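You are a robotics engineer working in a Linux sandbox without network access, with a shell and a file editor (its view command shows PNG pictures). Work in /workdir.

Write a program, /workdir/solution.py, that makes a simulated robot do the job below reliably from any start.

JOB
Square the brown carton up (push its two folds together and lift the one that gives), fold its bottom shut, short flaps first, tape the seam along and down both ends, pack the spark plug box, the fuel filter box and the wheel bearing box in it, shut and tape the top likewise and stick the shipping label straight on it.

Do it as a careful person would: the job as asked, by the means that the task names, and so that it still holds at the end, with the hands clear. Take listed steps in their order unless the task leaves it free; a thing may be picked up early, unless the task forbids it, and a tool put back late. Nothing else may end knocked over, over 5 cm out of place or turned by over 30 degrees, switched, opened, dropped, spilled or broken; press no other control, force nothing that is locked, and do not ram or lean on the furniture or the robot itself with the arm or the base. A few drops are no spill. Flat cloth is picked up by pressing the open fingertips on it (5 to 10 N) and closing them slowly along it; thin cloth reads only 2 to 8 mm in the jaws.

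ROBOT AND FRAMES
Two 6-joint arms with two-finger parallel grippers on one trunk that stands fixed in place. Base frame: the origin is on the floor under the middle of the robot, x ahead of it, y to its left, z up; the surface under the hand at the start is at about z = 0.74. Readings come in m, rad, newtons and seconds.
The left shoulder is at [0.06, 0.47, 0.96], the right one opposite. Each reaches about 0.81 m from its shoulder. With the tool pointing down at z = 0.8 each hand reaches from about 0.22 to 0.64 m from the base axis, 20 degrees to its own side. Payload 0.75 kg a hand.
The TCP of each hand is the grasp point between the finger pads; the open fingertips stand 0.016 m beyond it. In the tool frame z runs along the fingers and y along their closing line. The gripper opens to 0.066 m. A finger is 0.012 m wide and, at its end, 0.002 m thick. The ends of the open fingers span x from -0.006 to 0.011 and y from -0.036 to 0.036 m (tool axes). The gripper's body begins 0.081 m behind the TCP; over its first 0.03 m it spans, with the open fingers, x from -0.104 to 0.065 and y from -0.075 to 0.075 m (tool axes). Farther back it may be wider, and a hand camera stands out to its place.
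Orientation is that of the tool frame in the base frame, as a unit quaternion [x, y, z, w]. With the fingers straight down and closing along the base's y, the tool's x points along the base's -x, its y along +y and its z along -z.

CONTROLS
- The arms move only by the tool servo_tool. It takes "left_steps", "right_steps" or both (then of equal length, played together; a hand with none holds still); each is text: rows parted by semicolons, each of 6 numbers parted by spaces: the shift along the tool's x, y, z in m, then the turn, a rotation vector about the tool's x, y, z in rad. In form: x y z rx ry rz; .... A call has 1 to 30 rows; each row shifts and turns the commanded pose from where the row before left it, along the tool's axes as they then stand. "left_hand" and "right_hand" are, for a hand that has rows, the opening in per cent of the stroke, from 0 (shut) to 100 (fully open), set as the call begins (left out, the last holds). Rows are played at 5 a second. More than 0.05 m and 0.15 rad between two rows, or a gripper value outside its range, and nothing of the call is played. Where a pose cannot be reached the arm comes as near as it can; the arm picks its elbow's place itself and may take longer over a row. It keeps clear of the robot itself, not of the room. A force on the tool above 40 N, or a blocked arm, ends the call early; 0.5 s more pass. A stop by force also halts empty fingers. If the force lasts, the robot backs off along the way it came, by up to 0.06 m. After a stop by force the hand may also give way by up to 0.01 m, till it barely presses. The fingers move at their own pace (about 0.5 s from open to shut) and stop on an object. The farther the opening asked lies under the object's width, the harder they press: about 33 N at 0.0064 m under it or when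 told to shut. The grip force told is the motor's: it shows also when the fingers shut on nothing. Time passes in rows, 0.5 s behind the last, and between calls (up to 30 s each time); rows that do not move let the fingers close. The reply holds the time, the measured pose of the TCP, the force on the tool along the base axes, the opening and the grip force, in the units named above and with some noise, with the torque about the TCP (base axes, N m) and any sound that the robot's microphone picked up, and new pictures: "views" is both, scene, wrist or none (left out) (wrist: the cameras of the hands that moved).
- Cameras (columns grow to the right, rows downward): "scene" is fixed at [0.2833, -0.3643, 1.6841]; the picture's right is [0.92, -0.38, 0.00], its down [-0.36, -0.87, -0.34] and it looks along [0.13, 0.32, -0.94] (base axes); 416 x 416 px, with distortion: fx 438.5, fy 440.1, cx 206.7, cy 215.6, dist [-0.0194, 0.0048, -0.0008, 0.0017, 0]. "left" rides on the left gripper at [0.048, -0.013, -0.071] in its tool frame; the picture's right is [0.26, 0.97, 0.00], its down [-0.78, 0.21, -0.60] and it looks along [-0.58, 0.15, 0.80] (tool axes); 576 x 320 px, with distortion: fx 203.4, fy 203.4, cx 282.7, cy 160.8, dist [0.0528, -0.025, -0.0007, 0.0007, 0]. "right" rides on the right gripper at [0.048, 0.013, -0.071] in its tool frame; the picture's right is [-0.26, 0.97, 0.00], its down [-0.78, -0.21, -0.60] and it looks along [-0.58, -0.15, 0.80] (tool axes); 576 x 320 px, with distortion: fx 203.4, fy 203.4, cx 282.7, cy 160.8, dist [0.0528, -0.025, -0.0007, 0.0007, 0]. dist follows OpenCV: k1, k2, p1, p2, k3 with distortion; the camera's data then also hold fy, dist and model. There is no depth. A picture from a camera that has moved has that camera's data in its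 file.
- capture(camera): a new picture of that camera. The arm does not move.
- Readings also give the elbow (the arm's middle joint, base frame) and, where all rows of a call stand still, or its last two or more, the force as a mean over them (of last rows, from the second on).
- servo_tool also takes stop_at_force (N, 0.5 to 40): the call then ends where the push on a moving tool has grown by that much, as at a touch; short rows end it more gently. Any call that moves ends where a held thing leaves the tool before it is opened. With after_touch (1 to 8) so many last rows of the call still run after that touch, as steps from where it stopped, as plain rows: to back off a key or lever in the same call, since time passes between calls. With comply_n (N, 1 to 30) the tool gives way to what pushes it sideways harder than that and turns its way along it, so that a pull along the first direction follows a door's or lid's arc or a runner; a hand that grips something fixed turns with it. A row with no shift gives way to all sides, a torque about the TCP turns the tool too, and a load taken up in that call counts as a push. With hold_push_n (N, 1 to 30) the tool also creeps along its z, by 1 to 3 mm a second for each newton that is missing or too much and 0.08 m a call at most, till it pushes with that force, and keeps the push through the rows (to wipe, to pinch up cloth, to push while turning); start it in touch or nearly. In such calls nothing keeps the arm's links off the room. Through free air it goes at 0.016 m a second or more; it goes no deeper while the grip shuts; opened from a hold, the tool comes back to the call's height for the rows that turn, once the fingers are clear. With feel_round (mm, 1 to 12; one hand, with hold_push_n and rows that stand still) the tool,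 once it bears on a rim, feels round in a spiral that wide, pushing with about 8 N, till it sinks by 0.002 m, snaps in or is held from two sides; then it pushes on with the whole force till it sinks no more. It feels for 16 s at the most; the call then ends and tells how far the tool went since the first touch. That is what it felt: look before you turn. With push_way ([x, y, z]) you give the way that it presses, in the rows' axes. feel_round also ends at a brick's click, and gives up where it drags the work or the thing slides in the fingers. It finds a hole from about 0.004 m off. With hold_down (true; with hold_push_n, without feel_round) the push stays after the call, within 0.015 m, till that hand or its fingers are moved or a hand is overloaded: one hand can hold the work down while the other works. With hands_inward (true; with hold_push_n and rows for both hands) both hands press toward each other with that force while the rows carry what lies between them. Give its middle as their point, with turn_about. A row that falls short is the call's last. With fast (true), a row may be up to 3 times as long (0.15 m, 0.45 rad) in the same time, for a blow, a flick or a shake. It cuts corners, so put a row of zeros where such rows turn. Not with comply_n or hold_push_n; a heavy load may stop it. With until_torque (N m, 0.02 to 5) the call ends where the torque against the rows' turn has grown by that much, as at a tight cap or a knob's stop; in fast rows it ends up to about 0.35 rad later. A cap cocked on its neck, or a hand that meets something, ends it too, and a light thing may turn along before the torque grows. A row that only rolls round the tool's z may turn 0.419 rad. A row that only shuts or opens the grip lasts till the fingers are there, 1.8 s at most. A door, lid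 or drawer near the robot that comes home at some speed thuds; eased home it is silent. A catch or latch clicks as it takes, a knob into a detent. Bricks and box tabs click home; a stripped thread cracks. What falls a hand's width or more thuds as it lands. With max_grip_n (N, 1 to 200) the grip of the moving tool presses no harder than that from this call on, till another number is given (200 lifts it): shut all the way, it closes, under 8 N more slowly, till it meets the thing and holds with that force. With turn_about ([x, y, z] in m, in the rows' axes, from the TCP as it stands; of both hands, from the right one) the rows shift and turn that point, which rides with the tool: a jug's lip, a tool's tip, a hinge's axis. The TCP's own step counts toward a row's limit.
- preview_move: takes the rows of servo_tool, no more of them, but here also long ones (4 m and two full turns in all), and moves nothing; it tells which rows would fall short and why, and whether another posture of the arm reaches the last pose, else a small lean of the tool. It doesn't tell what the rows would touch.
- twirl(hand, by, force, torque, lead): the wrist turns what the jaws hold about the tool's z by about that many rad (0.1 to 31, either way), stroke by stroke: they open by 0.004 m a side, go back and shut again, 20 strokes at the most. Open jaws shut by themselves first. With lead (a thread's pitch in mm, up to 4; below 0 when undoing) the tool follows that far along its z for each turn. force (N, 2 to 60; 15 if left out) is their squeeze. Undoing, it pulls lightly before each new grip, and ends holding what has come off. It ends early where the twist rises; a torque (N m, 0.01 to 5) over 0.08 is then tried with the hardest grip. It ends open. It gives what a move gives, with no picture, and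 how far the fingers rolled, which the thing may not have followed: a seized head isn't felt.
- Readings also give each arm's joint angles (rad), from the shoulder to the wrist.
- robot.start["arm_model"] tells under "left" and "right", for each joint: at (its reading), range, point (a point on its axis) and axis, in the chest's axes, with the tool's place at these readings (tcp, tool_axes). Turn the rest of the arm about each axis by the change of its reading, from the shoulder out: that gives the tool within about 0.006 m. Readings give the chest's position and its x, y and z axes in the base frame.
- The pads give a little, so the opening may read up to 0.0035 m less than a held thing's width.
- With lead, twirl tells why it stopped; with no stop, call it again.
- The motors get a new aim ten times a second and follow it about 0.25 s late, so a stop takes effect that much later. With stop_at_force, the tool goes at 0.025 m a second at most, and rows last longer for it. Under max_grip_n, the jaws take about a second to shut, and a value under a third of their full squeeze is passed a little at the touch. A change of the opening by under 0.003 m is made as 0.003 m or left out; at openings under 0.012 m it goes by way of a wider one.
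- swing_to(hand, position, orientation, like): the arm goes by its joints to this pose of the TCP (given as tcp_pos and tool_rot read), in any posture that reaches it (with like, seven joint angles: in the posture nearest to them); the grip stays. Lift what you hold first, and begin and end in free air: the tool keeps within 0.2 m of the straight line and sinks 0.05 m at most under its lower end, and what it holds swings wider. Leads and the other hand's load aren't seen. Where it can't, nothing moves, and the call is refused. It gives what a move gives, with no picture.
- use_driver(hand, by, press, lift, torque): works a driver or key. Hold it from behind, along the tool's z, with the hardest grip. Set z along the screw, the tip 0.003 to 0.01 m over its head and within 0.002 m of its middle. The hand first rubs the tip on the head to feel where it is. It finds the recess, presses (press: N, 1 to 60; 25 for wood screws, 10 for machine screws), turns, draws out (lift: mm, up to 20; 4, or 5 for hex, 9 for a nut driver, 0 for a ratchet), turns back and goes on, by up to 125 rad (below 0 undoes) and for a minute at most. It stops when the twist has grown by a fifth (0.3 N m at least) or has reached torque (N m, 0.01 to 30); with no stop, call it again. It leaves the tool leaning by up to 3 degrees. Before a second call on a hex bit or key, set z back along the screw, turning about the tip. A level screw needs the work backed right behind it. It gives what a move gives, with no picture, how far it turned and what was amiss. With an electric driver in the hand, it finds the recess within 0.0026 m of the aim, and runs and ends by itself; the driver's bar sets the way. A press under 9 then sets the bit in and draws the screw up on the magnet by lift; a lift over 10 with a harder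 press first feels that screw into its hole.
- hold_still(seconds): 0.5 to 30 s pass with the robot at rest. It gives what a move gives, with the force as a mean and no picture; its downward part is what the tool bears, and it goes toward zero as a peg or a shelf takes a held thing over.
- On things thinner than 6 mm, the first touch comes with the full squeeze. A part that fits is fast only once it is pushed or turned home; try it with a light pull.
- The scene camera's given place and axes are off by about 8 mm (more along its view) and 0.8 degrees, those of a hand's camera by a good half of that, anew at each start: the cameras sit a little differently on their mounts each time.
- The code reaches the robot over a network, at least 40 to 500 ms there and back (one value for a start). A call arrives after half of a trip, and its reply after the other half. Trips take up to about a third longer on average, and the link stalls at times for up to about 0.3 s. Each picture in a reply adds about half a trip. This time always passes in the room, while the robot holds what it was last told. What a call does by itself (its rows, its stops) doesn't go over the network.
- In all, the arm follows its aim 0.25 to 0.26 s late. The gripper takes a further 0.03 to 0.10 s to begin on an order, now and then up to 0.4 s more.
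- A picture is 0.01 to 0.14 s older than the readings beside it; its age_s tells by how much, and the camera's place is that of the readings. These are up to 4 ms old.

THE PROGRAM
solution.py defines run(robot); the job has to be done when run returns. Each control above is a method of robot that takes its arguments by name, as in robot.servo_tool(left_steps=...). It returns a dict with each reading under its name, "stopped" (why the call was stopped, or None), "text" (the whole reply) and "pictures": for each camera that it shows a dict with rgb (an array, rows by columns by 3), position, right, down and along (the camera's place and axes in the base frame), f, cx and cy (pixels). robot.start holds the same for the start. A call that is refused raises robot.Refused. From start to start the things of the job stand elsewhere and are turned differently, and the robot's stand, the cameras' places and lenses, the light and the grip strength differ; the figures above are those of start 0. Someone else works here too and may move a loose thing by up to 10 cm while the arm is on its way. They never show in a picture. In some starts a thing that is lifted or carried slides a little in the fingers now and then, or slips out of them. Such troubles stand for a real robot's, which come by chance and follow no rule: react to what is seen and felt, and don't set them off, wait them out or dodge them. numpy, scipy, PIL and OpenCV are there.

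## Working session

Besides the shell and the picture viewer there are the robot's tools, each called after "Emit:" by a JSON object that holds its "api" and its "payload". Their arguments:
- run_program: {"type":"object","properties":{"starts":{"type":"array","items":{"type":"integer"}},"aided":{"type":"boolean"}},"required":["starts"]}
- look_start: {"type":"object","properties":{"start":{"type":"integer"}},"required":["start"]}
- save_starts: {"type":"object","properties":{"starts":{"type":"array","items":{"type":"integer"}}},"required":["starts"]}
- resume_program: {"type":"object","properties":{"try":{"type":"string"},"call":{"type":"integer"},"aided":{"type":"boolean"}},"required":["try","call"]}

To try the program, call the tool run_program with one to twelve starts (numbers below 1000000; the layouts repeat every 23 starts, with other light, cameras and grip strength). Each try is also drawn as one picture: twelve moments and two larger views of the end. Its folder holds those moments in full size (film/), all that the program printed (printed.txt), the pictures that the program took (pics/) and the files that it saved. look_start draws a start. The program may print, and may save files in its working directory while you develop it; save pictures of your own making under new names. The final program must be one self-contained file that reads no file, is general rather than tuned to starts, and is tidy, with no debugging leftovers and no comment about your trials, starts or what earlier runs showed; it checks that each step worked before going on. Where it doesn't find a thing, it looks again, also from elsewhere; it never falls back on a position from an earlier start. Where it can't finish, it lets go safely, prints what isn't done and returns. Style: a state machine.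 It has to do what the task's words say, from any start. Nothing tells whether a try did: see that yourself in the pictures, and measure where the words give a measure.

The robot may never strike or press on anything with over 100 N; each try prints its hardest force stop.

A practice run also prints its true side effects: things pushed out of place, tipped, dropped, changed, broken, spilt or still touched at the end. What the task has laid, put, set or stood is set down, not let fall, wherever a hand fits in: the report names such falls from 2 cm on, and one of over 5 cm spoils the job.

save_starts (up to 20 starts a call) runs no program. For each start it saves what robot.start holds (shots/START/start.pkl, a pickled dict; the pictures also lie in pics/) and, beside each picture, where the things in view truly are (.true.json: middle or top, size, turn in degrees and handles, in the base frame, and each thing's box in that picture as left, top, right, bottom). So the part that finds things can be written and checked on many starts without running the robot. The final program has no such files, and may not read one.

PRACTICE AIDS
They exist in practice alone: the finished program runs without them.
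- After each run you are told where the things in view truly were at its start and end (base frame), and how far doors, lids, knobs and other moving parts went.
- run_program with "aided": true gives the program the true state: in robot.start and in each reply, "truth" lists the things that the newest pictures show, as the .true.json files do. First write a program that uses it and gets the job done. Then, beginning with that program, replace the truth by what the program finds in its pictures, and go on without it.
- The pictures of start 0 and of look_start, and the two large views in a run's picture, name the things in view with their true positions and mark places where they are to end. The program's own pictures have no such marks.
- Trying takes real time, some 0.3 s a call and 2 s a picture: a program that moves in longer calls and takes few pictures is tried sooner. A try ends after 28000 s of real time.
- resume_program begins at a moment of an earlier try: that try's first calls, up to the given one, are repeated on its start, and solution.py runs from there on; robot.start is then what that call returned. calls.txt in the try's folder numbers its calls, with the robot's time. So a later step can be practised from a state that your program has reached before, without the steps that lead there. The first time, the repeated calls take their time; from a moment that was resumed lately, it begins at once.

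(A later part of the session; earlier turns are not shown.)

```bash
cd /workdir && cat dev/load.py | head -60; cat src/p2_survey.py
```

```text
import glob,pickle,json,time,os,sys
for _f in sorted(glob.glob('/workdir/src/p*.py')): exec(compile(open(_f).read(),_f,'exec'))
np.set_printoptions(precision=4,suppress=True,linewidth=170)
def readlog(d):
    out=[]
    with open(d+'/log.pkl','rb') as f:
        while True:
            try: e=pickle.load(f); out.append({**(out[-1] if out else {}),**e})
            except EOFError: return out
class Fake:
    class Refused(Exception): pass
    def __init__(s,start): s.start=start
def logviews(d,body=None):
    L=readlog(d); body=body or Body(Fake(L[0])); V=[]
    for e in L:
        body.read(e)
        if 'arms' in e:
            for h,a in e['arms'].items(): body.arms[h].errors=a['errors']
            body.scene_errors=e['scene_errors']
        for c,p in e['pics'].items():
            v=View({**p,'rgb':cv2.imread(d+'/'+p['file'])[...,::-1].copy()},body.arms.get(c)); v.file=p['file']; v.e=e
            v.pose=v.placed(body.scene_errors if v.arm is None else v.arm.errors); V.append(v)
    return body,V


# ---------------------------------------------------------------- colours and edges

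def ratios(view):
    """Brightness, and log ratios of red to green and green to blue, for each pixel."""
    if not hasattr(view, "ratios"):
        r, g, b = np.moveaxis(cv2.GaussianBlur(view.rgb.astype(np.float32), (0, 0), 1.0) + 4, 2, 0)
        view.ratios = g - 4, np.log(r / g), np.log(g / b)
    return view.ratios


def table_mask(view):
    light, rg, gb = ratios(view)
    return (rg < -0.07) & (gb > -0.1) & (gb < 0.35) & (light > 35)


def tan_mask(view):
    light, rg, gb = ratios(view)
    return (rg > 0.07) & (rg < 0.45) & (gb > 0.15) & (gb < 0.8) & (light > 45)


def pick(image, uv):
    return ndimage.map_coordinates(image, [uv[:, 1], uv[:, 0]], order=1, output=np.float32)


def ridge_points(image, least):
    """Sub-pixel places where the image rises most steeply, and the way it rises there."""
    gx, gy = (cv2.GaussianBlur(cv2.Sobel(image, cv2.CV_32F, i, 1 - i) / 8, (0, 0), 0.7) for i in (1, 0))
    slope = np.hypot(gx, gy)
    v, u = np.nonzero(slope > least)
    uv, peak = np.column_stack([u, v]).astype(float), slope[v, u]
    way = np.column_stack([gx[v, u], gy[v, u]]) / peak[:, None]
    before, after = pick(slope, uv - way), pick(slope, uv + way)
    keep = (peak > before) & (peak >= after)
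    uv += way * (0.5 * (before - after) / np.minimum(before - 2 * peak + after, -1e-9))[:, None]
    return uv[keep], way[keep]


def tan_edges(view):
    """Rays to the border between card or wood and the table, and its inward normals."""
    r, g, _ = np.moveaxis(cv2.GaussianBlur(view.rgb.astype(np.float32), (0, 0), 1.0), 2, 0)
    uv, way = ridge_points((r - g) / cv2.GaussianBlur(r + g + 8, (0, 0), 3), 0.018)
    keep = ((pick(tan_mask(view).astype(np.float32), uv + 3.5 * way) > 0.9)
            & (pick(table_mask(view).astype(np.float32), uv - 3.5 * way) > 0.9))
    if not keep.any():
        return np.zeros((0, 3)), np.zeros((0, 2))
    return view.sights(uv[keep][::3]), way[keep][::3]


# ---------------------------------------------------------------- survey

class Slab:
    """A flat tan thing on the table: the flat carton or a board.

    Each stretch of its outline is given as: outward normal, from and to along the side, and the
    distance out and height of its upper and of its lower edge.
    """

    def __init__(self, size, stretches, near, reach, yaws):
        self.size, self.near, self.reach, self.yaws = size, near, reach, yaws
        self.normals = np.array([s[0] for s in stretches])
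        self.figures = np.array([s[1:] for s in stretches])
        self.place = None

    def sides(self, place, eye):
        """Both ends and the outward normal of each stretch, as seen from the eye."""
        frame = flat(*place, TABLE)
        eye = frame.inv() @ eye
        first, last, out1, z1, out2, z2 = self.figures.T
        out = self.normals @ eye
        upper = (out1 - out) / (eye[2] - z1) > (out2 - out) / (eye[2] - z2)
        middle = self.normals * np.where(upper, out1, out2)[:, None] + np.where(upper, z1, z2)[:, None] * Z
        along = abs(self.normals[:, [1, 0, 2]])
        return (frame @ (middle + along * first[:, None]), frame @ (middle + along * last[:, None]),
                self.normals @ frame.R.T)


def board(size, near):
    a, b = size[0] / 2, size[1] / 2
    stretches = [(n, -along, along, out, 0.006, out, 0.0005) for n, out, along in
                 ((X, a, b), (-X, a, b), (Y, b, a), (-Y, b, a))]
    return Slab(size, stretches, near, 0.16, (-90, 90))


def flat_carton():
    stretches = [(Y, -0.045, 0.045, 0.185, 0.006, 0.185, 0.0005), (-Y, -0.045, 0.045, 0.185, 0.012, 0.185, 0.005)]
    for n in (X, -X):
        flap = sorted(n[0] * vec(0.055, 0.12))
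        stretches += [(n, 0.04, 0.18, 0.1225, 0.009, 0.1258, 0.002), (n, -0.03, 0.03, 0.1258, 0.012, 0.1258, 0.0005),
                      (n, -0.18, -0.04, 0.1258, 0.012, 0.1225, 0.003),
                      (Y, *flap, 0.182, 0.006, 0.182, 0.0005), (-Y, *flap, 0.182, 0.012, 0.182, 0.005)]
    return Slab((0.252, 0.366), stretches, (0.45, 0.02), 0.16, (-45, 46))


class Plan:
    """A level grid of points over the table."""

    def __init__(self, low, high, step):
        self.step = step
        self.xs, self.ys = (np.arange(a, b, step) for a, b in zip(low, high))
        self.x, self.y = np.meshgrid(self.xs, self.ys, indexing="ij")

    def warp(self, view, image, z):
        points = np.stack([self.x, self.y, np.full_like(self.x, z)], -1)
        return view.sample(image.astype(np.float32), points, self.x.shape)

    def box_kernel(self, size, yaw, rim):
        """Masks of a turned rectangle and of a rim round it."""
        n = int((math.hypot(*size) / 2 + rim) / self.step) + 1
        x, y = np.meshgrid(*[np.arange(-n, n + 1) * self.step] * 2, indexing="ij")
        c, s = math.cos(yaw), math.sin(yaw)
        out = np.maximum(abs(c * x + s * y) - size[0] / 2, abs(c * y - s * x) - size[1] / 2)
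        return (out <= 0).astype(np.float32), ((out > 0) & (out < rim)).astype(np.float32), out

    def best(self, score, allowed):
        i = np.unravel_index(np.argmax(np.where(allowed, score, -np.inf)), score.shape)
        return score[i], self.x[i], self.y[i]


def correlate(image, kernel):
    return cv2.filter2D(image, -1, kernel, borderType=cv2.BORDER_CONSTANT)


def guess_slabs(views, slabs):
    """Rough places of the slabs, from a plan of tan and table votes."""
    plan = Plan((0.1, -0.7), (0.9, 0.7), 0.005)
    tan = sum(plan.warp(v, tan_mask(v), BOARD_TOP) for v in views)
    table = sum(plan.warp(v, table_mask(v), BOARD_TOP) for v in views)
    bare, wood = table / (tan + table + 0.5), tan / (tan + table + 0.5)
    for slab in slabs:
        allowed = np.hypot(plan.x - slab.near[0], plan.y - slab.near[1]) < slab.reach
        found = []
        for yaw in np.arange(*slab.yaws, 3) * DEG:
            inside, rim, out = plan.box_kernel(slab.size, yaw, 0.02)
            border = inside * (out > -0.02)
            score = (correlate(bare, rim / rim.sum() - inside / inside.sum() - border / border.sum())
                     + correlate(wood, border / border.sum()))
            found.append((*plan.best(score, allowed), yaw))
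        score, *slab.place = max(found)
        if score < 0.5:
            raise Trouble("the flat carton and the two boards were not all seen")
        local = flat(*slab.place).inv() @ np.stack([plan.x, plan.y, 0 * plan.x], -1)
        taken = (abs(local[..., :2]) < vec(*slab.size) / 2).all(-1)
        bare[taken], wood[taken] = 0.5, 0.0


def outlines(slabs, places, eye):
    return [np.vstack(part) for part in zip(*(s.sides(p, eye) for s, p in zip(slabs, places)))]


def side_planes(start, end, eye):
    normals = np.cross(start - eye, end - eye)
    return normals / np.linalg.norm(normals, axis=1, keepdims=True)


def match_sides(pose, rays, inward, sides, gate):
    """For each edge ray the side that it belongs to, or -1."""
    start, end, outward = sides
    planes = side_planes(start, end, pose.p)
    planes *= -np.sign((planes * outward).sum(1))[:, None]
    rays = rays @ pose.R.T
    hits = pose.p + rays * ((BOARD_TOP - pose.p[2]) / np.minimum(rays[:, 2:], -1e-3))
    along = ((hits[:, None] - start) * (end - start)).sum(2) / ((end - start) ** 2).sum(1)
    facing = (planes @ pose.R)[:, :2]
    facing /= np.linalg.norm(facing, axis=1, keepdims=True)
    miss = abs(rays @ planes.T)
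    miss[(abs(along - 0.5) > 0.5 + 0.3 * gate / np.linalg.norm(end - start, axis=1))
         | (inward @ facing.T < 0.9)] = np.inf
    return np.where(miss.min(1) < gate, miss.argmin(1), -1)


def calibrate(body, views, slabs):
    """Fits the errors of both arms and all cameras, and the slabs' places, to the edges in the views."""
    arm_spread = np.r_[0.02, 0.01, 0.012, 0.05, 0.04, 0.025, [0.005] * 3, 0.006, 0.01, 0.002, [0.005] * 3, [0.006] * 3]
    spread = np.r_[arm_spread, arm_spread, 0.005, 0.005, 0.012, [0.009] * 3, [1.0] * 3 * len(slabs)]
    spans = {body.left: slice(0, 18), body.right: slice(18, 36), None: slice(36, 42)}
    prior = np.r_[np.zeros(42), np.ravel([s.place for s in slabs])]
    edges = [tan_edges(v) for v in views]

    def misses(x, view, rays, which):
        pose = view.placed(x[spans[view.arm]])
        start, end, _ = outlines(slabs, x[42:].reshape(-1, 3), view.told.p)
        return ((rays @ pose.R.T) * side_planes(start, end, pose.p)[which]).sum(1) * view.focal[0]

    x = prior.copy()
    for gate in (30, 24, 18, 13, 9, 6, 4, 3, 2.5, 2.5):
        H, g = np.diag(spread ** -2), (x - prior) / spread ** 2
        shares = []
        for view, (rays, inward) in zip(views, edges):
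            view.pose = view.placed(x[spans[view.arm]])
            sides = outlines(slabs, x[42:].reshape(-1, 3), view.pose.p)
            which = match_sides(view.pose, rays, inward, sides, gate / view.focal[0])
            shares.append(((which >= 0).sum(), len(which)))
            rays, which = rays[which >= 0], which[which >= 0]
            r = misses(x, view, rays, which)
            columns = np.r_[np.arange(42)[spans[view.arm]], 42:len(x)]
            J = np.column_stack([misses(x + 1e-5 * np.eye(len(x))[c], view, rays, which) - r for c in columns]) / 1e-5
            weight = 0.15 / (1 + (3 * r / gate) ** 2) / (gate / 2.5) ** 2
            H[np.ix_(columns, columns)] += J.T @ (J * weight[:, None])
            g[columns] += J.T @ (weight * r)
        x -= np.linalg.solve(H, g)
    for arm in body.arms.values():
        arm.errors = x[spans[arm]].copy()
    body.scene_errors = x[36:42].copy()
    for view in views:
        view.pose = view.placed(x[spans[view.arm]])
    for slab, place in zip(slabs, x[42:].reshape(-1, 3)):
        slab.place = place
    return np.array(shares)


def make_slabs():
    return [flat_carton(), board((0.35, 0.16), (0.48, 0.35)), board((0.35, 0.22), (0.45, -0.32))]


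REST = vec(-0.25, -0.55, 2.1, 0.0, 1.45, -0.25)
SURVEY = np.array([[-0.1, -0.62, 2.72, 0.88, 0.62, -2.67], [0.47, 0.66, 1.12, -0.36, 1.72, -2.66],
                   [0.8, 0.15, 1.86, -0.09, 1.02, -2.01], [1.45, -0.12, 2.28, -1.48, 1.39, -1.31],
                   [0.53, 0.13, 2.0, -0.58, 0.57, -0.91], [0.7, -0.14, 2.55, 1.94, 0.48, -0.6],
                   [0.56, 0.3, 1.58, 0.39, 1.71, -0.1], [0.95, -0.11, 2.12, 0.13, 0.63, 0.89],
                   [0.18, 0.18, 1.89, 1.17, 1.17, 1.93], [0.54, 0.56, 1.17, 0.04, 1.48, 2.02]])


def survey(body):
    """Looks at the table from many sides, calibrates, and returns the slabs and the views."""
    arms = (body.left, body.right)
    for arm in arms:
        body.swing(arm, REST)
    views = [body.look("scene")]
    for q in SURVEY:
        body.sweep({arm: q for arm in arms})
        body.call("hold_still", seconds=0.5)
        views += [body.look(arm.name) for arm in arms]
    body.sweep({arm: REST for arm in arms})
    slabs = make_slabs()
    for _ in range(2):
        guess_slabs(views, slabs)
        shares = calibrate(body, views, slabs)
    return slabs, views, shares
```

```bash
cd /workdir; ls; ls dev src; wc -l src/*.py dev/*.py
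```

```text
dev
kin0.py
pics
runs
shots
solution.py
src
start0
tab.py
v
dev:
__pycache__
base.py
bot.py
cam.py
crop.py
design.py
e1.py
e10.py
e11.py
e12.py
e13.py
e14.py
e15.py
e16.py
e17.py
e18.py
e19.py
e2.py
e20.py
e21.py
e22.py
e23.py
e24.py
e25.py
e26.py
e27.py
e28.py
e29.py
e3.py
e30.py
e31.py
e4.py
e5.py
e6.py
e7.py
e8.py
e9.py
felt.py
fit1.py
fric.py
geo.py
harness.py
lg.sh
load.py
mont.py
ortho.py
pnp.py
s1.py
show.py
steps.py
t1.py
t10.py
t11.py
t2.py
t20.py
t21.py
t22.py
t23.py
t3.py
t4.py
t5.py
t6.py
t7.py
t8.py
t9.py
truth0.py
use.sh
world.py

src:
p1_core.py
p2_survey.py
   451 src/p1_core.py
   240 src/p2_survey.py
    42 dev/base.py
    28 dev/bot.py
    33 dev/cam.py
     9 dev/crop.py
    47 dev/design.py
    27 dev/e1.py
    11 dev/e10.py
    19 dev/e11.py
    18 dev/e12.py
    39 dev/e13.py
    36 dev/e14.py
    41 dev/e15.py
    25 dev/e16.py
    26 dev/e17.py
    35 dev/e18.py
    17 dev/e19.py
    11 dev/e2.py
    28 dev/e20.py
    26 dev/e21.py
    15 dev/e22.py
    17 dev/e23.py
    19 dev/e24.py
    19 dev/e25.py
    24 dev/e26.py
    23 dev/e27.py
    18 dev/e28.py
    21 dev/e29.py
    16 dev/e3.py
    20 dev/e30.py
    19 dev/e31.py
    28 dev/e4.py
    20 dev/e5.py
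    47 dev/e6.py
    25 dev/e7.py
    18 dev/e8.py
    22 dev/e9.py
    16 dev/felt.py
    45 dev/fit1.py
    16 dev/fric.py
    47 dev/geo.py
    65 dev/harness.py
    23 dev/load.py
    15 dev/mont.py
    11 dev/ortho.py
    62 dev/pnp.py
    17 dev/s1.py
     7 dev/show.py
    65 dev/steps.py
    14 dev/t1.py
    21 dev/t10.py
     6 dev/t11.py
    14 dev/t2.py
    11 dev/t20.py
     8 dev/t21.py
    15 dev/t22.py
    15 dev/t23.py
    10 dev/t3.py
    20 dev/t4.py
    10 dev/t5.py
    20 dev/t6.py
     7 dev/t7.py
     4 dev/t8.py
    13 dev/t9.py
    20 dev/truth0.py
    29 dev/world.py
  2206 total
```

```bash
cd /workdir; cat src/p1_core.py
```

```text
import math

import cv2
import numpy as np
from scipy import ndimage
from scipy.interpolate import make_interp_spline
from scipy.optimize import least_squares
from scipy.spatial.transform import Rotation

DEG = math.pi / 180
X, Y, Z = np.eye(3)
DOWN = np.diag([-1.0, 1.0, -1.0])
TABLE = 0.74
BOARD_TOP = TABLE + 0.006
TIP = 0.016                      # fingertips beyond the TCP
STROKE = 0.066


class Trouble(Exception):
    """A step did not work out."""


class Lost(Trouble):
    """What the fingers held has left them."""


# ---------------------------------------------------------------- geometry

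def vec(*a):
    return np.array(a, float)


def unit(v):
    v = np.asarray(v, float)
    return v / np.linalg.norm(v)


def wrap(a, period=2 * math.pi):
    return (a + period / 2) % period - period / 2


def turn(v):
    """Rotation matrix of a rotation vector."""
    return cv2.Rodrigues(np.asarray(v, float).copy())[0]


def rotvec(R):
    return Rotation.from_matrix(R).as_rotvec()


def rx(a):
    c, s = math.cos(a), math.sin(a)
    return np.array([[1, 0, 0], [0, c, -s], [0, s, c]])


def ry(a):
    c, s = math.cos(a), math.sin(a)
    return np.array([[c, 0, s], [0, 1, 0], [-s, 0, c]])


def rz(a):
    c, s = math.cos(a), math.sin(a)
    return np.array([[c, -s, 0], [s, c, 0], [0, 0, 1]])


def aim(z, x):
    """Rotation whose z is given and whose x lies as near to the given one as it can."""
    z = unit(z)
    x = unit(x - z * (z @ x))
    return np.column_stack([x, np.cross(z, x), z])


class Pose:
    def __init__(self, p=(0, 0, 0), R=None):
        self.p = np.array(p, float)
        self.R = np.eye(3) if R is None else np.array(R, float)

    def __matmul__(self, other):
        if isinstance(other, Pose):
            return Pose(self.p + self.R @ other.p, self.R @ other.R)
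        return np.asarray(other, float) @ self.R.T + self.p

    def inv(self):
        return Pose(-self.R.T @ self.p, self.R.T)

    def shifted(self, d):
        return Pose(self.p + d, self.R)

    def back(self, d):
        return self.shifted(-d * self.R[:, 2])

    def toward(self, other, t):
        return Pose(self.p + t * (other.p - self.p), self.R @ turn(t * rotvec(self.R.T @ other.R)))

    def gap(self, other):
        return np.linalg.norm(other.p - self.p), np.linalg.norm(rotvec(self.R.T @ other.R))

    @property
    def yaw(self):
        return math.atan2(self.R[1, 0], self.R[0, 0])


def nudge(v):
    return Pose(v[:3], turn(v[3:6]))


def flat(x, y, yaw, z=0.0):
    return Pose((x, y, z), rz(yaw))


def tip_at(p, R):
    """Pose of the TCP that puts the middle of the fingertips at p."""
    return Pose(p, R).back(TIP)


class Block:
    """An upright box standing on the table, given by its footprint and height."""

    def __init__(self, place, length, width, height):
        self.frame = Pose((*place.p[:2], TABLE + height / 2), place.R)
        self.half = vec(length, width, height) / 2

    def distance(self, points):
        out = abs(self.frame.inv() @ points) - self.half
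        return np.linalg.norm(np.maximum(out, 0), axis=-1) + np.minimum(out.max(-1), 0)


def lattice(low, high, step=0.02):
    axes = [np.linspace(a, b, math.ceil((b - a) / step) + 1) for a, b in zip(low, high)]
    return np.stack(np.meshgrid(*axes, indexing="ij"), -1).reshape(-1, 3)


def finger_points(width):
    """Points on the edges of both fingers, in the tool frame."""
    return np.array([(x, side * (width / 2 + y), TIP - 0.071 * t)
                     for t in np.linspace(0, 1, 8) for side in (1, -1)
                     for x in (-0.002 - 0.022 * t, 0.010 + 0.02 * t) for y in (0, 0.002 + 0.025 * t)])


HAND_BODY = np.vstack([lattice((-0.03, -0.075, -0.105), (0.03, 0.075, -0.075)),
                       lattice((0.04, -0.027, -0.09), (0.064, 0.027, -0.066)),
                       lattice((-0.11, -0.022, -0.14), (-0.06, 0.022, -0.09)),
                       lattice((-0.033, -0.033, -0.23), (0.033, 0.033, -0.105), 0.033)])


# ---------------------------------------------------------------- arms

class Arm:
    """Kinematics of one arm, with the errors that the survey finds in its readings."""

    LIMITS = np.array([[-3.054, 3.054], [-1.815, 1.2217], [0.2, 3.106],
                       [-3.054, 3.054], [-1.83, 2.199], [-3.054, 3.054]])
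    UPPER, FORE, HAND = vec(0.0596, 0, 0.3), 0.3, 0.1998
    SOFTNESS = vec(0.38, 0.205, 0.17, 0.68, 0.3, 3.5) * DEG        # per N m
    push = np.zeros(3)                                             # force that is to be exerted ...
    probe = TIP * Z                                                # ... by this point of the tool frame
    load = (0.0, np.zeros(3))                                      # mass and centre of what the hand carries

    def __init__(self, name):
        self.name = name
        self.side = 1 if name == "left" else -1
        self.shoulder = vec(0.06, 0.47 * self.side, 0.96)
        self.errors = np.zeros(18)        # joint zeros, place of the base, seat of the camera
        self.q = self.goal = self.sent = None
        self.width = STROKE
        self.drift = np.zeros(6)          # what the model of sag and friction misses
        self.slack = np.zeros(6)          # side of its friction that each joint rests on
        self.anchored = False

    def chain(self, q):
        """Nominal tool pose, and a point and the direction of each joint's axis."""
        s = -self.side
        R0 = rz(s * q[0])
        R1 = R0 @ ry(q[1])
        R2 = R1 @ ry(q[2])
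        R3 = R2 @ rz(s * q[3])
        R4 = R3 @ ry(q[4])
        elbow = self.shoulder + R1 @ self.UPPER
        wrist = elbow + R2[:, 2] * self.FORE
        tool = Pose(wrist + R4[:, 2] * self.HAND, R4 @ rz(s * q[5]))
        points = np.array([self.shoulder, self.shoulder, elbow, wrist, wrist, wrist])
        axes = np.array([s * Z, R0[:, 1], R0[:, 1], s * R2[:, 2], R3[:, 1], s * R4[:, 2]])
        return tool, points, axes

    def base(self, errors):
        R = turn(errors[9:12])
        return Pose(self.shoulder + errors[6:9] - R @ self.shoulder, R)

    def fk(self, q, errors=None):
        errors = self.errors if errors is None else errors
        return self.base(errors) @ self.chain(q + errors[:6])[0]

    @property
    def wrist(self):
        """The way that the wrist is bent: 1 or -1."""
        return 1 if self.goal is None or self.goal[4] > 0 else -1

    def ik(self, pose, wrist=None):
        """Joint readings that put the tool at the pose, or None."""
        q = self.solve(self.base(self.errors).inv() @ pose, wrist or self.wrist)
        return None if q is None else q - self.errors[:6]

    def solve(self, pose, wrist):
        s = -self.side
        w = pose.p - pose.R[:, 2] * self.HAND - self.shoulder
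        upper, crook = np.linalg.norm(self.UPPER), math.atan2(self.UPPER[0], self.UPPER[2])
        c = (w @ w - upper ** 2 - self.FORE ** 2) / (2 * upper * self.FORE)
        if abs(c) > 1:
            return None
        bend, swing = math.acos(c), math.atan2(w[1], w[0])
        lean = (math.atan2(math.hypot(w[0], w[1]), w[2]) - crook
                - math.atan2(self.FORE * math.sin(bend), upper + self.FORE * c))
        M = (rz(swing) @ ry(lean + bend + crook)).T @ pose.R
        return vec(s * swing, lean, bend + crook, s * math.atan2(wrist * M[1, 2], wrist * M[0, 2]),
                   wrist * math.acos(min(1.0, max(-1.0, M[2, 2]))), s * math.atan2(wrist * M[2, 1], -wrist * M[2, 0]))

    def room(self, pose, wrist=None):
        """Angle left before the nearest joint stop or a straight wrist; below 0 if the pose is out of reach."""
        q = self.ik(pose, wrist)
        if q is None:
            return -1.0
        return min(abs(q[4]) - 0.12, *(q - self.LIMITS[:, 0]), *(self.LIMITS[:, 1] - q))

    def give(self, q):
        """Sag and friction band of each joint, in rad."""
        tool, points, axes = self.chain(q)
        elbow, wrist = points[2], points[3]
        load = np.zeros(6)
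        for mass, centre, borne in ((0.8, 0.3 * self.shoulder + 0.7 * elbow, 2),
                                    (0.73, 0.38 * elbow + 0.62 * wrist, 3),
                                    (0.72, wrist + tool.R @ vec(-0.01, 0, 0.069), 6)):
            moments = np.cross(centre - points[:borne], -9.81 * mass * Z)
            load[:borne] += (moments * axes[:borne]).sum(1)
        sag = vec(0, 0.205, 0.103, 0.8, 0.7, 0) * DEG * load
        for point, force in ((self.probe, self.push), (self.load[1], 9.81 * self.load[0] * Z)):
            sag -= self.SOFTNESS * (np.cross(tool @ point - points, force) * axes).sum(1)
        return sag, vec(0.18, 0.68 + 0.07 * abs(load[1]), 0.5, 0.17, 0.3, 0.27) * DEG

    def command(self, q):
        """Nominal pose to ask for, so that the joints come to rest at q."""
        self.slack = np.clip(self.slack + (q - self.goal) / (0.25 * DEG), -1, 1)
        self.goal = q
        sag, band = self.give(q)
        return self.chain(q - sag + band * self.slack + self.drift)[0]

    @property
    def pose(self):
        return self.fk(self.q)

    @property
    def target(self):
        return self.fk(self.goal)


# ---------------------------------------------------------------- cameras

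class View:
    """One picture with the pose of its camera."""

    def __init__(self, picture, arm=None):
        self.rgb = np.asarray(picture["rgb"])
        self.focal = vec(picture["f"], picture.get("fy", picture["f"]))
        self.centre = vec(picture["cx"], picture["cy"])
        self.dist = np.asarray(picture.get("dist", np.zeros(5)), float)
        u, _, v = np.linalg.svd(np.column_stack([picture[k] for k in ("right", "down", "along")]))
        self.told = self.pose = Pose(picture["position"], u @ v)
        self.arm = arm
        if arm is not None:
            self.q, self.width = arm.q.copy(), arm.width
            self.seat = arm.chain(self.q)[0].inv() @ self.told

    def placed(self, errors):
        if self.arm is None:
            return self.told @ nudge(errors)
        return self.arm.fk(self.q, errors) @ self.seat @ nudge(errors[12:])

    def project(self, points):
        """Pixels of the points; those behind or far beside the camera land outside the picture."""
        local = (np.asarray(points, float).reshape(-1, 3) - self.pose.p) @ self.pose.R
        x, y = (local[:, :2] / np.maximum(local[:, 2:], 1e-4)).T
        r2 = np.minimum(x * x + y * y, 3.0)
        k1, k2, p1, p2, k3 = self.dist
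        gain = 1 + r2 * (k1 + r2 * (k2 + r2 * k3))
        uv = np.column_stack([x * gain + 2 * p1 * x * y + p2 * (r2 + 2 * x * x),
                              y * gain + 2 * p2 * x * y + p1 * (r2 + 2 * y * y)])
        uv[local[:, 2] < 0.005] = -1e4
        return np.clip(uv * self.focal + self.centre, -1e4, 1e4)

    def sights(self, uv):
        """Unit rays through the pixels, in the camera's frame."""
        K = np.array([[self.focal[0], 0, self.centre[0]], [0, self.focal[1], self.centre[1]], [0, 0, 1]])
        n = cv2.undistortPoints(np.asarray(uv, float).reshape(-1, 1, 2), K, self.dist).reshape(-1, 2)
        rays = np.column_stack([n, np.ones(len(n))])
        return rays / np.linalg.norm(rays, axis=1, keepdims=True)

    def on_level(self, uv, z):
        rays = self.sights(uv) @ self.pose.R.T
        return self.pose.p + rays * ((z - self.pose.p[2]) / rays[:, 2:])

    def sample(self, image, points, shape):
        uv = self.project(points).reshape(*shape, 2).astype(np.float32)
        return cv2.remap(image, uv[..., 0], uv[..., 1], cv2.INTER_LINEAR)


# ---------------------------------------------------------------- motion

class Body:
    """Moves the arms along paths of true tool poses and takes pictures."""

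    ROW = 0.2
    heard = []

    def __init__(self, robot):
        self.robot = robot
        self.left, self.right = Arm("left"), Arm("right")
        self.arms = {"left": self.left, "right": self.right}
        self.scene_errors = np.zeros(6)
        self.read(robot.start)
        for arm in self.arms.values():
            self.reset(arm)

    def read(self, reply):
        self.heard += [line[6:].strip() for line in reply.get("text", "").splitlines() if line.startswith("heard:")]
        for name, arm in self.arms.items():
            if name + "_tcp_pos" not in reply:
                continue
            arm.width = float(reply[name + "_grip_width"])
            arm.force = np.array(reply[name + "_ft_force"], float)
            q = np.delete(np.array(reply[name + "_joint angles"], float), 2)
            arm.q = q
        return reply

    def call(self, control, **arguments):
        try:
            return self.read(getattr(self.robot, control)(**arguments))
        except self.robot.Refused as refusal:
            raise Trouble(f"{control} was refused: {refusal}")

    @staticmethod
    def reset(arm):
        arm.drift, arm.slack, arm.push, arm.anchored = np.zeros(6), np.zeros(6), np.zeros(3), False
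        arm.goal = arm.q.copy()
        arm.sent = arm.command(arm.goal)

    def look(self, camera):
        picture = self.call("capture", camera=camera)
        picture = picture["pictures"][camera] if "pictures" in picture else picture
        view = View(picture, self.arms.get(camera))
        view.pose = view.placed(self.scene_errors if view.arm is None else view.arm.errors)
        return view

    def swing(self, arm, q):
        """Goes by the joints, in free air. This also fixes where the commanded pose is."""
        arm.goal = arm.q.copy()
        asked = arm.command(q)
        try:
            reply = self.call("swing_to", hand=arm.name, position=asked.p.tolist(),
                              orientation=Rotation.from_matrix(asked.R).as_quat().tolist(),
                              like=np.insert(q, 2, 0.0).tolist())
        except Trouble:
            self.reset(arm)
            raise
        arm.sent, arm.anchored = asked, True
        self.check(reply, [arm])

    def check(self, reply, arms):
        if reply.get("stopped"):
            for arm in arms:
                self.reset(arm)
            raise (Lost if "left the tool" in reply["stopped"] else Trouble)(f"the move was stopped: {reply['stopped']}")

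    def play(self, joints, push=None, **options):
        """Plays rows of joint readings; joints maps each moving arm to its rows, push to its force at their end or at each."""
        count = len(next(iter(joints.values())))
        ramps = {arm: force if np.ndim(force) == 2 else np.linspace(arm.push, force, count + 1)[1:]
                 for arm, force in (push or {}).items()}
        joints = {**{arm: [arm.goal] * count for arm in ramps}, **joints}
        rows = {arm: [] for arm in joints}
        for n, stations in enumerate(zip(*joints.values())):
            steps = {}
            for arm, q in zip(joints, stations):
                if arm in ramps:
                    arm.push = ramps[arm][n]
                asked = arm.command(q)
                steps[arm], arm.sent = arm.sent.inv() @ asked, asked
            gaps = np.array([Pose().gap(step) for step in steps.values()])
            parts = max(1, math.ceil((gaps / (0.049, 0.148)).max()))
            for arm, step in steps.items():
                spin = rotvec(step.R) / parts
                rows[arm] += [np.r_[turn(-i * spin) @ step.p / parts, spin] for i in range(parts)]
        for first in range(0, len(next(iter(rows.values()))), 30):
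            texts = {arm.name + "_steps": "; ".join(" ".join(f"{v:.6f}" for v in row) for row in part[first:first + 30])
                     for arm, part in rows.items()}
            self.check(self.call("servo_tool", views="none", **texts, **options), joints)

    def move(self, paths, speed=0.12, spin=0.5, push=None, **options):
        """Follows straight lines through the poses; paths maps each moving arm to as many of them."""
        paths = {arm: [path] if isinstance(path, Pose) else list(path) for arm, path in paths.items()}
        joints = {arm: [] for arm in paths}
        last = {arm: arm.target for arm in paths}
        arrivals = [0]
        for goals in zip(*paths.values()):
            gaps = [last[arm].gap(goal) for arm, goal in zip(paths, goals)]
            count = max(1, *(math.ceil(max(d / speed, a / spin) / self.ROW - 1e-6) for d, a in gaps))
            for arm, goal in zip(paths, goals):
                for i in range(1, count + 1):
                    pose = last[arm].toward(goal, i / count)
                    q = arm.ik(pose)
                    if arm.room(pose) < 0 or abs(q - (joints[arm] or [arm.goal])[-1]).max() > 1.0:
                        raise Trouble(f"the {arm.name} arm cannot follow a path near {pose.p.round(3)}")
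                    joints[arm].append(q)
                last[arm] = goal
            arrivals.append(arrivals[-1] + count)
        push = {arm: force if np.ndim(force) == 1 else make_interp_spline(arrivals, [arm.push, *force], 1)(
            np.arange(arrivals[-1]) + 1) for arm, force in (push or {}).items()}
        self.play(joints, push, **options)

    def sweep(self, goals, speed=0.2, spin=0.65):
        """Goes straight through joint space; goals maps each moving arm to its joint readings."""
        shares = np.linspace(0, 1, 21)
        count = 1
        for arm, q in goals.items():
            poses = [arm.fk(arm.goal + t * (q - arm.goal)) for t in shares]
            far, turned = np.max([a.gap(b) for a, b in zip(poses, poses[1:])], axis=0) * 20
            count = max(count, math.ceil(max(far / speed, turned / spin, abs(q - arm.goal).max() / 1.2) / self.ROW))
        self.play({arm: list(np.linspace(arm.goal, q, count + 1)[1:]) for arm, q in goals.items()})

    def settle(self, *arms, within=0.0015, tries=3):
        """Takes up what sag and friction have left, in free air."""
        for _ in range(tries):
            off = [arm for arm in arms if arm.pose.gap(arm.target)[0] > within]
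            if any(arm.pose.gap(arm.target)[0] > 0.009 for arm in off):
                raise Trouble("a hand is held up by something")
            if not off:
                return
            for arm in off:
                miss = arm.goal - arm.q
                far = abs(miss) > 0.12 * DEG
                onward = far & (np.sign(miss) * arm.slack > 0.5)
                arm.drift += np.where(onward, miss, 0.0)
                arm.slack = np.where(far, np.sign(miss), arm.slack)
            self.play({arm: [arm.goal] for arm in off})

    def press(self, push, rows=4):
        """Changes the force that the fingertips exert where they are."""
        self.play({arm: [arm.goal] * rows for arm in push}, push)

    def grip(self, arm, width, force=200):
        """Sets the opening and waits for the fingers."""
        self.play({arm: [arm.goal] * 3}, max_grip_n=force,
                  **{arm.name + "_hand": float(np.clip(100 * width / STROKE, 0, 100))})
```

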